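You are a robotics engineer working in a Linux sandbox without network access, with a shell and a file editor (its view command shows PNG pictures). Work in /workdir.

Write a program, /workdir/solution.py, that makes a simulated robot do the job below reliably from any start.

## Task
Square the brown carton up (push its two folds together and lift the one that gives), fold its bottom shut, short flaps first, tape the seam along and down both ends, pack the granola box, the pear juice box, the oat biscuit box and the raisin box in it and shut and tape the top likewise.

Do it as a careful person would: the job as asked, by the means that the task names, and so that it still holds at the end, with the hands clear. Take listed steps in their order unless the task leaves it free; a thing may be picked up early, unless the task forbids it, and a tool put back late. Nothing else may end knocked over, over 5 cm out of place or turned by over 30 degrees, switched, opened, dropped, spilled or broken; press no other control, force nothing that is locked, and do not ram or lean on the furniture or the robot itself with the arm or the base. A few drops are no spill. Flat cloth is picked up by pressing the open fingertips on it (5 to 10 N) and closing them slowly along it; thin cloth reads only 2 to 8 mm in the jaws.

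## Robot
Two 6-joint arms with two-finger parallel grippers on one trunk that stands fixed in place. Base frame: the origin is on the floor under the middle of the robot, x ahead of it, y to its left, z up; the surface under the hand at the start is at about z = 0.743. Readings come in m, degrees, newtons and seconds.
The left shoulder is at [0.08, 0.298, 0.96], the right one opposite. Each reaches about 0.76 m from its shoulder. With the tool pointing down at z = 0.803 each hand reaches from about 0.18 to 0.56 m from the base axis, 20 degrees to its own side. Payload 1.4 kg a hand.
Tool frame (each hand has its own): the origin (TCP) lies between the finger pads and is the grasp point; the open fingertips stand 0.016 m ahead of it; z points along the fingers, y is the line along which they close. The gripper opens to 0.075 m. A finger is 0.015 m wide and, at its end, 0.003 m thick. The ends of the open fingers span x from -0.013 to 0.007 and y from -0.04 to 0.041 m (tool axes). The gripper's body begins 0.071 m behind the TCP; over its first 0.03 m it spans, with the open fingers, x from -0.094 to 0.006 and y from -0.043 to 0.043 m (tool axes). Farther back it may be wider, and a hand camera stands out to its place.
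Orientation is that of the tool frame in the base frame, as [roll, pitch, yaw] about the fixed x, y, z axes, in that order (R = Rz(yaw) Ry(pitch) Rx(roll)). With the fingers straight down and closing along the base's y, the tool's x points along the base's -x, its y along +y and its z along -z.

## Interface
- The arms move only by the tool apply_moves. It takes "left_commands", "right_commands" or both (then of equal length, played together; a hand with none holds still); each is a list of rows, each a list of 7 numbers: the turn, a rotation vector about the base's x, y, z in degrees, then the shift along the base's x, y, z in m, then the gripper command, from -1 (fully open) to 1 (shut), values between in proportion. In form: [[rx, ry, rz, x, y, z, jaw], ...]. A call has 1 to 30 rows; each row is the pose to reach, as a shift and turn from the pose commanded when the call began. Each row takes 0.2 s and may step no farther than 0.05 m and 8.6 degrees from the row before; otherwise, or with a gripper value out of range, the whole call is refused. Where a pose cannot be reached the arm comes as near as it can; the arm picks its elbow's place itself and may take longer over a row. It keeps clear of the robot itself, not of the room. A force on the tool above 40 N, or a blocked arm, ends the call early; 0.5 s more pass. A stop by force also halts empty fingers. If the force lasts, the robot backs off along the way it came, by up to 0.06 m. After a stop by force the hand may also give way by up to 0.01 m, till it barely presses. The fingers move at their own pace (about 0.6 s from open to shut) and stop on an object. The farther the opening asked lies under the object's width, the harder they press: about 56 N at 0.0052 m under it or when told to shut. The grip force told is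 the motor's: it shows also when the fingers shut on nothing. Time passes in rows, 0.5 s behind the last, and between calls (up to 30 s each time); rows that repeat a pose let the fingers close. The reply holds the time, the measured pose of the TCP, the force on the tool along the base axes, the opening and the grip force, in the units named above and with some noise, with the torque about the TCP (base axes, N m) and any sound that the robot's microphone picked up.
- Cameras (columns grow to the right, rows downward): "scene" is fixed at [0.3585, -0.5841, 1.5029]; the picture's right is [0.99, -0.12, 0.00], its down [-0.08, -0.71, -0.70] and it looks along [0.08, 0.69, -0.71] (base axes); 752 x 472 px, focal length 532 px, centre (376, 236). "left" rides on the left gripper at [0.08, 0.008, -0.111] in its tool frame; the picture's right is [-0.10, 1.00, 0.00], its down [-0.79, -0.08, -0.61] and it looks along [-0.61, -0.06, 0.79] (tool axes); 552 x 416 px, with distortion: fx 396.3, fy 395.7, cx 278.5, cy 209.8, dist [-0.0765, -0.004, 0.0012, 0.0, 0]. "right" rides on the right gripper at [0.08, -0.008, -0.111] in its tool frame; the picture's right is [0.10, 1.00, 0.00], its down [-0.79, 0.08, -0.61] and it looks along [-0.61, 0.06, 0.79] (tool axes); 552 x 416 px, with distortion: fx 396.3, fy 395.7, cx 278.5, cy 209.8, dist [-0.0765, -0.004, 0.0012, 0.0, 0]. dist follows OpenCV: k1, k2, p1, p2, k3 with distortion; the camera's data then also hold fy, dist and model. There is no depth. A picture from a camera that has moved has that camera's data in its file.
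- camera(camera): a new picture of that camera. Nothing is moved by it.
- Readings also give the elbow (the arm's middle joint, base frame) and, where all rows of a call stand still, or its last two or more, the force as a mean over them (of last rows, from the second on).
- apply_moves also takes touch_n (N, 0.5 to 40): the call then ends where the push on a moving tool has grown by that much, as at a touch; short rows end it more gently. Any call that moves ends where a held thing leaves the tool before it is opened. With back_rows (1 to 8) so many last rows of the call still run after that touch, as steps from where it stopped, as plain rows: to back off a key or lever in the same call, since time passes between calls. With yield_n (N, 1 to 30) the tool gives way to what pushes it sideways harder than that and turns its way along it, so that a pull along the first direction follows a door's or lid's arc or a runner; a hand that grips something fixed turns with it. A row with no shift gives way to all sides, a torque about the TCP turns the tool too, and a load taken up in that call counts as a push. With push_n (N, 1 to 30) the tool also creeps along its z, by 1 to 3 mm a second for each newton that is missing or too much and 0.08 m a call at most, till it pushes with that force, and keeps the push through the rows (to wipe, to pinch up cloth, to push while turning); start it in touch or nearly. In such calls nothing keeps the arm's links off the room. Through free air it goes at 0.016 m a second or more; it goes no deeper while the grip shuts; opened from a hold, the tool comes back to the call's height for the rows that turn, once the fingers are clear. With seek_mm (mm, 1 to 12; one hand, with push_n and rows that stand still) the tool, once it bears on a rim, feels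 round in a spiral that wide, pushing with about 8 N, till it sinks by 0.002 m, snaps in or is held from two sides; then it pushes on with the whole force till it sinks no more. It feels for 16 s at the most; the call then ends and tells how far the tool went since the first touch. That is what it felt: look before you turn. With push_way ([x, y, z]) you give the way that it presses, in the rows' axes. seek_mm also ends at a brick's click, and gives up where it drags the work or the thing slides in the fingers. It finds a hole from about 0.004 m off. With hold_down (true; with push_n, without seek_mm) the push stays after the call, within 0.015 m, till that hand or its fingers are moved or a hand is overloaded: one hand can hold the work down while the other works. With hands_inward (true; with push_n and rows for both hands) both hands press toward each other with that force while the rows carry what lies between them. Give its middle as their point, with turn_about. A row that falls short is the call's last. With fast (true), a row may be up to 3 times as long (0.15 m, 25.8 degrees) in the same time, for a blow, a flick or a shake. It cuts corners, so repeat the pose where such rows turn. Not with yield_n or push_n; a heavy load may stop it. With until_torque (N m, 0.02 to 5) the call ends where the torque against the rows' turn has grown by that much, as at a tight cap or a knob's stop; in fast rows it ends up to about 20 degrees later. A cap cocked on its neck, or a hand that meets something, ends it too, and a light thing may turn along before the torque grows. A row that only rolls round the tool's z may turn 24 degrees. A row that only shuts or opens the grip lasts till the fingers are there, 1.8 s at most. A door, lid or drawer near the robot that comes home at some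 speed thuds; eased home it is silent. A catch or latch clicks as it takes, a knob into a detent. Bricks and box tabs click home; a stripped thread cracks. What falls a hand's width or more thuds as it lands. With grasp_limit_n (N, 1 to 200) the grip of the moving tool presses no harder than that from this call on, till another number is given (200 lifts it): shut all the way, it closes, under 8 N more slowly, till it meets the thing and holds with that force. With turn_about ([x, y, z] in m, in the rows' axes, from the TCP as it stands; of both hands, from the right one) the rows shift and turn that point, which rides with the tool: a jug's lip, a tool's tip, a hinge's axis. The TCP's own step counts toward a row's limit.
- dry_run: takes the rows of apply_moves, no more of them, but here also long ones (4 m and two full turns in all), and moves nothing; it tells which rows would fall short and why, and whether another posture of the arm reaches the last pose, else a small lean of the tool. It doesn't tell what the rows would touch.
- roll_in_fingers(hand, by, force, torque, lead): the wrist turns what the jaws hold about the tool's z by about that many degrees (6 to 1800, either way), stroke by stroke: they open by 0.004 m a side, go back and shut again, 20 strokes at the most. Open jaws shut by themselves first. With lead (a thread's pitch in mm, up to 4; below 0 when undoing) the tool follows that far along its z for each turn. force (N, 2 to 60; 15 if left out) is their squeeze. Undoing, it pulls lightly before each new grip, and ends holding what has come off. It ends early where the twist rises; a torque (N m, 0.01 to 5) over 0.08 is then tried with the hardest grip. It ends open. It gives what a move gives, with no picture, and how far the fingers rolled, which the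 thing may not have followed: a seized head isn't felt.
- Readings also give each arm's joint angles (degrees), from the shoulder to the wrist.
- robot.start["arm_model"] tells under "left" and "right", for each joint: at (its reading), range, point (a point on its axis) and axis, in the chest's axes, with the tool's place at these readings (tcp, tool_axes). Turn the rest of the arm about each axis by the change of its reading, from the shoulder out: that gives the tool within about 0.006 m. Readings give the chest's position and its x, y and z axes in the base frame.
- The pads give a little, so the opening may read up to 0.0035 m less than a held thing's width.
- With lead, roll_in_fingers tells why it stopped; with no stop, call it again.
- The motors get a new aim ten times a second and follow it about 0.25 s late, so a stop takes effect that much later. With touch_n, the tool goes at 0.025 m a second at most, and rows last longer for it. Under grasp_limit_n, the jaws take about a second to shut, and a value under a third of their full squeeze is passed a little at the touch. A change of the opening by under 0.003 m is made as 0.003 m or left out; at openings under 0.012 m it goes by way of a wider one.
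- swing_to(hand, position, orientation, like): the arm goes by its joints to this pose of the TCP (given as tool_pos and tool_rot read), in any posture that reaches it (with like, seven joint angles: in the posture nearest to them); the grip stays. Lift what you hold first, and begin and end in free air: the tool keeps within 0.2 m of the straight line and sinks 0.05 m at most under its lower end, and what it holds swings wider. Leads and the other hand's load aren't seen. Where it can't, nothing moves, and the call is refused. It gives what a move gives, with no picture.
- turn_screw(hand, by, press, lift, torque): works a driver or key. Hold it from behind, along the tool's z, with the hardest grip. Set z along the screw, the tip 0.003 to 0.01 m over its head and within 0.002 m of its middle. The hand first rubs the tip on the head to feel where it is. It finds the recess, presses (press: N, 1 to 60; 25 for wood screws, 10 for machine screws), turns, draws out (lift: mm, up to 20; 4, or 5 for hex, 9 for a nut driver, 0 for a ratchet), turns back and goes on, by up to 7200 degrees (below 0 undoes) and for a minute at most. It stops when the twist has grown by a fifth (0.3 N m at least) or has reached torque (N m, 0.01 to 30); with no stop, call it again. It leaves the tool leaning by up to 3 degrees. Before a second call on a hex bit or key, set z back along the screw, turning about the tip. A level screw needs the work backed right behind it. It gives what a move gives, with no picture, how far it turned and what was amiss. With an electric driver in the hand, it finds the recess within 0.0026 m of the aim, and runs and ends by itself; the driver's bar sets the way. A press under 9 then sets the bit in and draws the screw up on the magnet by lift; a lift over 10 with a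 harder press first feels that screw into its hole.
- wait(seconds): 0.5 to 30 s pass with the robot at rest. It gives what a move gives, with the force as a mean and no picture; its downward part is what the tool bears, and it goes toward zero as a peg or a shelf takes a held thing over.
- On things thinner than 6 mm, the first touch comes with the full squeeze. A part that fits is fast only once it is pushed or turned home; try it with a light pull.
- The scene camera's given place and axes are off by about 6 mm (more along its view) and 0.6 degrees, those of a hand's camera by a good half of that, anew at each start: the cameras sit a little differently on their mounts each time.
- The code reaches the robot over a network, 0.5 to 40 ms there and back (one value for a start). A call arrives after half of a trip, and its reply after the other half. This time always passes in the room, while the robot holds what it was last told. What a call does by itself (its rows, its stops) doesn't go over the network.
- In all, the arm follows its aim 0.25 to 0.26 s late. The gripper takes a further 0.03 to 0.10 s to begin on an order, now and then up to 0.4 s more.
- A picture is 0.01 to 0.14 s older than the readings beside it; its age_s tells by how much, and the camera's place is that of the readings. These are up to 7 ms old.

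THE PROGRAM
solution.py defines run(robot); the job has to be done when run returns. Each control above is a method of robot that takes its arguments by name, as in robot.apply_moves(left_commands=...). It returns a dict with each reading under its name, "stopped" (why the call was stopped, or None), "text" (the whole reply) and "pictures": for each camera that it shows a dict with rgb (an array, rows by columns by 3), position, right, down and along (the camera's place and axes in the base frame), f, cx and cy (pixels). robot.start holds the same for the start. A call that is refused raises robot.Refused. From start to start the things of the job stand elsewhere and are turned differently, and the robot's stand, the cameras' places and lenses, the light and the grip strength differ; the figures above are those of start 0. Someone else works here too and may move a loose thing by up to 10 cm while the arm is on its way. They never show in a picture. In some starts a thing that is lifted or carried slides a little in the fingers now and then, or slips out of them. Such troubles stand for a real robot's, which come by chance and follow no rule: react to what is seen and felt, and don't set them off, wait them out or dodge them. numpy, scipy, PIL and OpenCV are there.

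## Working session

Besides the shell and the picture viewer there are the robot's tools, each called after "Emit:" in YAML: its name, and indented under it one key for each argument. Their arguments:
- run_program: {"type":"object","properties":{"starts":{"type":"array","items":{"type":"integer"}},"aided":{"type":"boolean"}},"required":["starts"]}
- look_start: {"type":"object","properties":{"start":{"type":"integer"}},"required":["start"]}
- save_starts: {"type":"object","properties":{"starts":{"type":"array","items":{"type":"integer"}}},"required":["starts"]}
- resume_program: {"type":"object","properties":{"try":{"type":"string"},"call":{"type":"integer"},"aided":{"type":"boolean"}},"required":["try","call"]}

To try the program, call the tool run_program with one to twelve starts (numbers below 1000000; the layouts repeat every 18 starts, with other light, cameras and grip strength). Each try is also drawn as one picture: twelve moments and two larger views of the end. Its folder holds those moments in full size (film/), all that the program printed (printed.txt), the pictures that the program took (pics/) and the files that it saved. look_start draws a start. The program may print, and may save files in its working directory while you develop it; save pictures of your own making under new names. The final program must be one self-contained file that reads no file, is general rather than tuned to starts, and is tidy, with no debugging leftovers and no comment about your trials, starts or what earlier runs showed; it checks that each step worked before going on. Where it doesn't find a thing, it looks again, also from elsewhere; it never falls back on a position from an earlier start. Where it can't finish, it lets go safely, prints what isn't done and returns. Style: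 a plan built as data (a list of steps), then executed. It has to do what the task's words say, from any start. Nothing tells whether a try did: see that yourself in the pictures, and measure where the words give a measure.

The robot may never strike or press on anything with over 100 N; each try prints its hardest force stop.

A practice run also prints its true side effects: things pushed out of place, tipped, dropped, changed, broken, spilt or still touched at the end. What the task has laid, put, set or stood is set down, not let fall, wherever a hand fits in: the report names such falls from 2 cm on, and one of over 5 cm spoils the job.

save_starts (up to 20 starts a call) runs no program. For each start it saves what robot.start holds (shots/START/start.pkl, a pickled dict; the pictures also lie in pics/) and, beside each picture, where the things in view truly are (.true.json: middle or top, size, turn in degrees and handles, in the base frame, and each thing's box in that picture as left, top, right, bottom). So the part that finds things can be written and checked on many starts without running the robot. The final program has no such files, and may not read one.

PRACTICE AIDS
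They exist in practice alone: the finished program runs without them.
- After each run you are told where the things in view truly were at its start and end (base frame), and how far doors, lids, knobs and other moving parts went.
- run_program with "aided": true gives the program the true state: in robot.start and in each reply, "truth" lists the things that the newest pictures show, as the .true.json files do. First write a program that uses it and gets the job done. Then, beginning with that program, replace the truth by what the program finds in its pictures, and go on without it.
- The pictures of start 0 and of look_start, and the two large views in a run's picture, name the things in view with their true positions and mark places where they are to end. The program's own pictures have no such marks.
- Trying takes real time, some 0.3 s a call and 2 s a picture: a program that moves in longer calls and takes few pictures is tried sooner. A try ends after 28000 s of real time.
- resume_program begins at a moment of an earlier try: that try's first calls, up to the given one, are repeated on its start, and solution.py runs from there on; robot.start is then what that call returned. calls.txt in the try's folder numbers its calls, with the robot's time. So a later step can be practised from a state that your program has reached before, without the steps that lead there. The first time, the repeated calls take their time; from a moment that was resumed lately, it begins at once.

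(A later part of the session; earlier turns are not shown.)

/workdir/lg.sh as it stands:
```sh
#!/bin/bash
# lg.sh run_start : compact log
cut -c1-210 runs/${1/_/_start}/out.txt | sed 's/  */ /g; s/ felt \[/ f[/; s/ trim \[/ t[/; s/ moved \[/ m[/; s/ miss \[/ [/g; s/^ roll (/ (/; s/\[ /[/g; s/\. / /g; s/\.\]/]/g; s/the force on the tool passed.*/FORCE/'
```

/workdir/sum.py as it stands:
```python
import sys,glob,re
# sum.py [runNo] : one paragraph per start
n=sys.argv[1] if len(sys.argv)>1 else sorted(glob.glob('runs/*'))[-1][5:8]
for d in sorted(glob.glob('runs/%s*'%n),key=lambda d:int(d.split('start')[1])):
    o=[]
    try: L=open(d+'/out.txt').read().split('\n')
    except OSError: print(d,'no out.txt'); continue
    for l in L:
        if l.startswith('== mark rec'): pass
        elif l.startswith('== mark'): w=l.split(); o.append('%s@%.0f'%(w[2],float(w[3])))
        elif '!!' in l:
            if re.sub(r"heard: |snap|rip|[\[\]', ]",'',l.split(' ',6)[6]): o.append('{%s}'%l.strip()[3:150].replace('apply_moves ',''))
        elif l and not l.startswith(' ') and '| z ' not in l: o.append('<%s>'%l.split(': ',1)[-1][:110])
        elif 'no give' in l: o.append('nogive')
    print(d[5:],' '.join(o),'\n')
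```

```bash
cd /workdir && wc -l src/*.py && python3 sum.py 086
```

```text
   118 src/a_geometry.py
   345 src/b_arm.py
   193 src/c_view.py
   274 src/d_things.py
   110 src/e_carton.py
   144 src/f_bench.py
   101 src/g_shift.py
   140 src/h_square.py
   181 src/i_fold.py
   118 src/j_handle.py
   198 src/k_tape.py
    99 src/l_boxes.py
    54 src/m_station.py
   136 src/n_pack.py
    89 src/y_plan.py
  2300 total
086_start0 survey@17 square@93 stand@116 shorts@183 longs@301 tape@432 flip@530 pack1@585 pack2@625 pack3@660 pack4@697 <the short flaps do not stay down> fail1@815 shorts2@870 <a long flap springs back> fail2@935 longs2@1024 tape2@1130 home@1154 clear@1158 end@1158 

086_start3 survey@17 <the raisin box has been moved> fail1@28 <the carton springs back> fail2@146 <the carton springs back> fail3@222 square@300 <the carton does not get to where there is room> fail4@417 <the carton does not get to where there is room> fail5@506 <the carton does not get to where there is room> fail6@593 <the carton does not get to where there is room> fail7@681 <the carton does not get to where there is room> fail8@775 <the carton does not get to where there is room> fail9@863 <the carton does not get to where there is room> fail10@954 <the carton does not get to where there is room> fail11@1043 <GAVE UP (Failed) at stand> end@1050 

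086_start4 survey@16 <the carton springs back> fail1@154 square@208 <there is no place on the table for this work> fail2@208 <there is no place on the table for this work> fail3@217 <there is no place on the table for this work> fail4@228 <there is no place on the table for this work> fail5@238 <there is no place on the table for this work> fail6@248 <there is no place on the table for this work> fail7@258 <there is no place on the table for this work> fail8@268 <there is no place on the table for this work> fail9@278 <GAVE UP (Failed) at stand> end@288 

086_start6 survey@18 square@111 stand@133 shorts@218 longs@366 <the roller has left its line> fail1@457 <the roller has left its line> fail2@560 <the roller has left its line> fail3@662 <the roller has left its line> fail4@761 <the roller has left its line> fail5@864 <the roller has left its line> fail6@969 <the roller has left its line> fail7@1070 <the roller has left its line> fail8@1208 <GAVE UP (Failed) at tape> end@1237 

086_start8 survey@17 square@116 stand@139 shorts@207 longs@381 tape@513 flip@600 pack1@656 pack2@695 pack3@745 pack4@803 {876.0 ['stopped in row 3 (left hand): the held thing left the tool; the commanded pose is now the measured one']} <the arms stopped short: stopped in row 3 (left hand): the held thing left the tool; the commanded pose is now > fail1@878 {884.4 ['stopped in row 15 (right hand): the held thing left the tool; the commanded pose is now the measured one']} <the arms stopped short: stopped in row 15 (right hand): the held thing left the tool; the commanded pose is no> fail2@886 shorts2@926 <the carton does not get to where there is room> fail3@1039 longs2@1131 tape2@1244 home@1265 clear@1268 end@1268 

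086_start9 survey@17 {39.2 ['stopped in row 21 (right hand): the force on the tool passed its limit at 40 N (the readings are from after the stop); the comma} <the arms stopped short: stopped in row 21 (right hand): the force on the tool passed its limit at 40 N (the re> fail1@41 <the carton springs back> fail2@143 square@218 stand@262 <the short flaps do not stay down> fail3@329 shorts@366 longs@484 <the tape does not take> fail4@553 tape@696 flip@821 pack1@900 pack2@936 pack3@972 {979.6 ["right hand out of reach, approached as far as the arm can: row 11 (row 11: the arm would meet the robot's body; short by 0.006 } {1000.9 ["left hand out of reach, approached as far as the arm can: row 6 (row 6: the arm would meet the robot's body; short by 0.008 m } {1002.5 ["left hand out of reach, approached as far as the arm can: row 1 (row 1: the arm would meet the robot's body; short by 0.006 m } pack4@1046 <the short flaps do not stay down> fail5@1133 shorts2@1172 longs2@1276 tape2@1387 home@1408 clear@1411 end@1411 

086_start12 survey@18 square@98 stand@137 shorts@206 longs@355 tape@492 <the carton has not turned> fail1@572 flip@646 pack1@727 pack2@771 pack3@807 <the raisin box has been moved> fail2@811 pack4@864 <the short flaps do not stay down> fail3@972 {997.0 ['stopped in row 4 (right hand): the held thing left the tool; the commanded pose is now the measured one']} <the arms stopped short: stopped in row 4 (right hand): the held thing left the tool; the commanded pose is now> fail4@998 {999.7 ['stopped in row 2 (right hand): the held thing left the tool; the commanded pose is now the measured one']} <the arms stopped short: stopped in row 2 (right hand): the held thing left the tool; the commanded pose is now> fail5@1001 {1003.8 ['stopped in row 8 (left hand): the held thing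 left the tool; the commanded pose is now the measured one']} <the arms stopped short: stopped in row 8 (left hand): the held thing left the tool; the commanded pose is now > fail6@1005 {1010.6 ['stopped in row 10 (right hand): the held thing left the tool; the commanded pose is now the measured one']} <the arms stopped short: stopped in row 10 (right hand): the held thing left the tool; the commanded pose is no> <GAVE UP (Failed) at shorts2> end@1012 

086_start16 survey@17 square@130 stand@154 shorts@241 <the carton does not get to where there is room> fail1@336 longs@428 <the carton does not get to where there is room> fail2@529 <the carton does not get to where there is room> fail3@633 <the carton does not get to where there is room> fail4@742 <the right hand cannot reach [ 0.35  -0.821  0.829]> fail5@749 <the right hand cannot reach [ 0.35  -0.821  0.829]> fail6@758 <the right hand cannot reach [ 0.35  -0.821  0.829]> fail7@766 <the right hand cannot reach [ 0.35  -0.821  0.829]> fail8@774 <the right hand cannot reach [ 0.35  -0.821  0.829]> fail9@783 <GAVE UP (Failed) at tape> end@791 
```

```bash
cd /workdir && ./lg.sh 086_3 | head -120
```

```text
== mark survey 16.6 cpu 6
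gran 2,-5,-1 | pear 4,-5,-1 | oat 2,-8,1 | rais 3,-6,4 | z -5 {'left': array([1.1, 5.4, -2.1]), 'right': array([0.9, -2.6, 3.6])}
 peek#14 t=17 | err [-1 -8 -7] -1 wall 2.0 
 > choose_station (0.45 -0.38 -10) -> (0.45 -0.38 -10) spare 0.006 
 > pick_up raisin box (0.54 -0.10 273) off 0.000 dip 45
 locate raisin box 7 0.69 15
 spot raisin box gran 2,-5,-1 | pear 4,-5,-1 | oat 2,-8,1 | rais 34,-3,1 | z -5
square the carton up: the raisin box has been moved
== mark fail1 27.8 cpu 8
 see#19 t=37 [0.448 -0.376] yaw -10 skew -88 n0 f0 l0 r0 sup 0.78/115 | err [-4 -8 -7] -1 wall 2.0 
== mark rec1 36.7 cpu 8
 > choose_station (0.45 -0.38 -10) -> (0.45 -0.38 -10) spare 0.006 
 > drag_box raisin box (0.57 -0.10 270) -> (0.56 -0.02 270) left z [0.39 -0.31 -0.87] nx -0.17
 locate raisin box 7 0.73 18
 spot raisin box gran 2,-5,-1 | pear 4,-5,-1 | oat 2,-8,1 | rais 31,-10,2 | z -5
 locate raisin box 7 0.81 20
 spot raisin box gran 2,-5,-1 | pear 4,-5,-1 | oat 2,-8,1 | rais 18,-8,2 | z -5
 > drag_box oat biscuit box (0.65 -0.10 171) -> (0.49 -0.10 171) right z [0.61 0.21 -0.77] nx -0.64
 locate oat biscuit box 7 0.85 31
 spot oat biscuit box gran 2,-5,-1 | pear 4,-5,-1 | oat 7,-3,-1 | rais 18,-8,2 | z -5
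 locate oat biscuit box 7 0.83 40
 spot oat biscuit box gran 2,-5,-1 | pear 4,-5,-1 | oat 6,0,-1 | rais 18,-8,2 | z -5
 > pick_up oat biscuit box (0.49 -0.10 350) off 0.000 dip 50
 locate oat biscuit box 13 0.8 26
 spot oat biscuit box gran 2,-5,-1 | pear 4,-5,-1 | oat 3,-19,2 | rais 18,-8,2 | z -5
 > put_down (0.40 0.17 69)
 see#32 t=146 [0.454 -0.358] yaw -15 skew -88 n0 f0 l0 r0 sup 0.77/107 | err [-3 -9 -7] -1 wall 2.0 
square the carton up: the carton springs back
== mark fail2 146.4 cpu 13
 see#35 t=154 [0.453 -0.357] yaw -15 skew -88 n0 f0 l0 r0 sup 0.78/112 | err [-4 -9 -7] -1 wall 2.0 
== mark rec2 153.8 cpu 13
 > choose_station (0.45 -0.36 -15) -> (0.45 -0.36 -15) spare 0.016 
 > pick_up granola box (0.41 -0.01 -9) off 0.000 dip 70
 locate granola box 7 0.79 36
 spot granola box gran -4,-17,3 | pear 4,-5,-1 | oat 4,-1,-3 | rais 18,-8,2 | z -5
 > put_down (0.60 0.15 -16)
 see#40 t=222 [0.468 -0.294] yaw -18 skew -88 n0 f0 l0 r0 sup 0.77/111 | err [-2 -8 -7] -1 wall 2.0 
square the carton up: the carton springs back
== mark fail3 221.7 cpu 14
 see#43 t=229 [0.467 -0.293] yaw -18 skew -88 n0 f0 l0 r0 sup 0.77/107 | err [-3 -8 -7] -1 wall 2.0 
== mark rec3 229.0 cpu 15
 > choose_station (0.47 -0.29 -18) -> (0.47 -0.29 -18) spare 0.006 
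 > pick_up raisin box (0.56 -0.02 275) off 0.000 dip 55
 locate raisin box 7 0.79 17
 spot raisin box gran 17,-1,3 | pear 4,-5,-1 | oat 4,-1,-3 | rais 26,-2,0 | z -5
 > put_down (0.38 0.03 -71)
 see#48 t=300 [0.509 -0.14 ] yaw -13 skew -0 n-2 f-1 l1 r-1 sup 0.55/146 | err [-4 -6 -6] -0 wall 90.2 
== mark square 299.9 cpu 16
 > choose_station (0.51 -0.14 -13) -> (0.45 -0.11 0) spare 0.027 
 > pick_up raisin box (0.38 0.03 -71) off -0.015 dip 50
 locate raisin box 1 0.76 14
 spot raisin box gran 17,-1,3 | pear 4,-5,-1 | oat 4,-1,-3 | rais 3,-20,-1 | z -5
 > put_down (0.57 0.07 6)
 > plan_shift (0.51 -0.14 -13) -> (0.45 -0.11 0)
 lag [-0 0 -0] [1 0 -0]
 see#53 t=340 [0.5 -0.129] yaw -5 skew -1 n-2 f-1 l0 r1 sup 0.55/144 | err [-3 -9 -6] 0 wall 90.2 
 > plan_shift (0.50 -0.13 -5) -> (0.45 -0.11 0)
 lag [6 6 -0] [2 -1 -0]
 lag [-2 2 -0] [0 -1 -0]
 see#56 t=362 [0.496 -0.12 ] yaw -0 skew -0 n-1 f-1 l0 r1 sup 0.55/142 | err [-3 -10 -6] -0 wall 90.1 
 > plan_shift (0.50 -0.12 -0) -> (0.45 -0.11 0)
 lag [1 1 -0] [1 -1 -0]
 see#59 t=380 [0.495 -0.115] yaw -0 skew -1 n-1 f-1 l0 r1 sup 0.55/139 | err [-3 -9 -6] -0 wall 90.0 
 > plan_shift (0.50 -0.11 -0) -> (0.45 -0.11 0)
 lag [3 1 -0] [2 -1 0]
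 see#62 t=399 [0.494 -0.115] yaw -0 skew -1 n-1 f-1 l1 r1 sup 0.54/137 | err [-3 -9 -6] -0 wall 89.4 
 > plan_shift (0.49 -0.11 -0) -> (0.45 -0.11 0)
 lag [2 1 -0] [0 -1 -0]
 see#65 t=417 [0.492 -0.114] yaw 0 skew -2 n-1 f-1 l1 r1 sup 0.54/132 | err [-3 -9 -6] 0 wall 88.6 
stand it up, bottom uppermost: the carton does not get to where there is room
== mark fail4 416.8 cpu 27
 see#68 t=424 [0.493 -0.114] yaw 0 skew -2 n-2 f-1 l0 r1 sup 0.55/138 | err [-2 -9 -6] 0 wall 88.6 
== mark rec4 423.7 cpu 27
 > choose_station (0.49 -0.11 0) -> (0.45 -0.11 0) spare 0.027 
 > plan_shift (0.49 -0.11 0) -> (0.45 -0.11 0)
 lag [1 1 0] [1 -0 -0]
 see#71 t=441 [0.491 -0.115] yaw 1 skew -2 n-1 f-1 l0 r1 sup 0.54/137 | err [-4 -9 -6] 0 wall 88.3 
 > plan_shift (0.49 -0.11 1) -> (0.45 -0.11 0)
 lag [1 1 -0] [1 -0 -0]
 see#74 t=457 [0.49 -0.115] yaw 1 skew -3 n-1 f-1 l1 r1 sup 0.54/135 | err [-4 -9 -5] -0 wall 87.5 
 > plan_shift (0.49 -0.11 1) -> (0.45 -0.11 0)
 lag [1 1 0] [0 -0 -0]
 see#77 t=475 [0.49 -0.115] yaw 0 skew -3 n-1 f-2 l1 r1 sup 0.54/135 | err [-4 -9 -5] -0 wall 87.4 
 > plan_shift (0.49 -0.11 0) -> (0.45 -0.11 0)
 lag [1 1 -0] [2 -1 -0]
 see#80 t=490 [0.489 -0.114] yaw 0 skew -4 n-1 f-2 l1 r1 sup 0.52/132 | err [-5 -9 -5] 0 wall 86.8 
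 > plan_shift (0.49 -0.11 0) -> (0.45 -0.11 0)
 lag [1 1 -0] [1 -0 -0]
 see#83 t=506 [0.489 -0.115] yaw 0 skew -4 n-2 f-2 l0 r1 sup 0.51/130 | err [-4 -9 -5] 0 wall 86.6 
stand it up, bottom uppermost: the carton does not get to where there is room
== mark fail5 506.1 cpu 31
 see#86 t=513 [0.49 -0.113] yaw -0 skew -4 n-2 f-1 l1 r-1 sup 0.53/135 | err [-3 -7 -5] -0 wall 86.6 
== mark rec5 513.0 cpu 31
 > choose_station (0.49 -0.11 -0) -> (0.45 -0.11 0) spare 0.027 
 > plan_shift (0.49 -0.11 -0) -> (0.45 -0.11 0)
 lag [2 1 -0] [1 0 -0]
 see#89 t=528 [0.488 -0.114] yaw -1 skew -4 n-2 f-1 l1 r-1 sup 0.53/134 | err [-4 -7 -5] -1 wall 85.8 
 > plan_shift (0.49 -0.11 -1) -> (0.45 -0.11 0)
 lag [2 1 -0] [1 -0 -0]
 see#92 t=544 [0.488 -0.113] yaw -1 skew -4 n-3 f-2 l1 r-2 sup 0.54/136 | err [-3 -7 -5] -0 wall 86.3 
 > plan_shift (0.49 -0.11 -1) -> (0.45 -0.11 0)
 lag [2 2 -0] [1 0 -0]
 see#95 t=562 [0.488 -0.114] yaw -1 skew -4 n-3 f-1 l1 r-1 sup 0.55/139 | err [-3 -7 -5] -0 wall 85.9 
 > plan_shift (0.49 -0.11 -1) -> (0.45 -0.11 0)
 lag [3 2 -0] [0 1 -0]
 see#98 t=579 [0.488 -0.115] yaw -1 skew -5 n-2 f-1 l1 r-1 sup 0.52/133 | err [-3 -7 -5] -0 wall 85.2 
 > plan_shift (0.49 -0.11 -1) -> (0.45 -0.11 0)
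 lag [1 2 -0] [1 0 -0]
 see#101 t=593 [0.488 -0.115] yaw -1 skew -5 n-2 f-1 l1 r-1 sup 0.53/134 | err [-3 -8 -5] -0 wall 85.5 
stand it up, bottom uppermost: the carton does not get to where there is room
== mark fail6 593.4 cpu 35
 see#104 t=600 [0.488 -0.114] yaw -1 skew -5 n-3 f-1 l1 r-1 sup 0.54/138 | err [-3 -7 -5] -0 wall 85.5 
== mark rec6 600.3 cpu 35
 > choose_station (0.49 -0.11 -1) -> (0.45 -0.11 0) spare 0.027 
 > plan_shift (0.49 -0.11 -1) -> (0.45 -0.11 0)
 lag [3 2 -0] [1 1 -0]
 see#107 t=617 [0.487 -0.116] yaw -1 skew -5 n-2 f-1 l1 r-0 sup 0.54/138 | err [-4 -8 -5] -0 wall 84.9 
 > plan_shift (0.49 -0.12 -1) -> (0.45 -0.11 0)
 lag [3 1 -0] [1 -0 -0]
 see#110 t=632 [0.487 -0.115] yaw -0 skew -4 n-1 f-2 l0 r1 sup 0.53/134 | err [-4 -9 -5] 0 wall 86.2 
```

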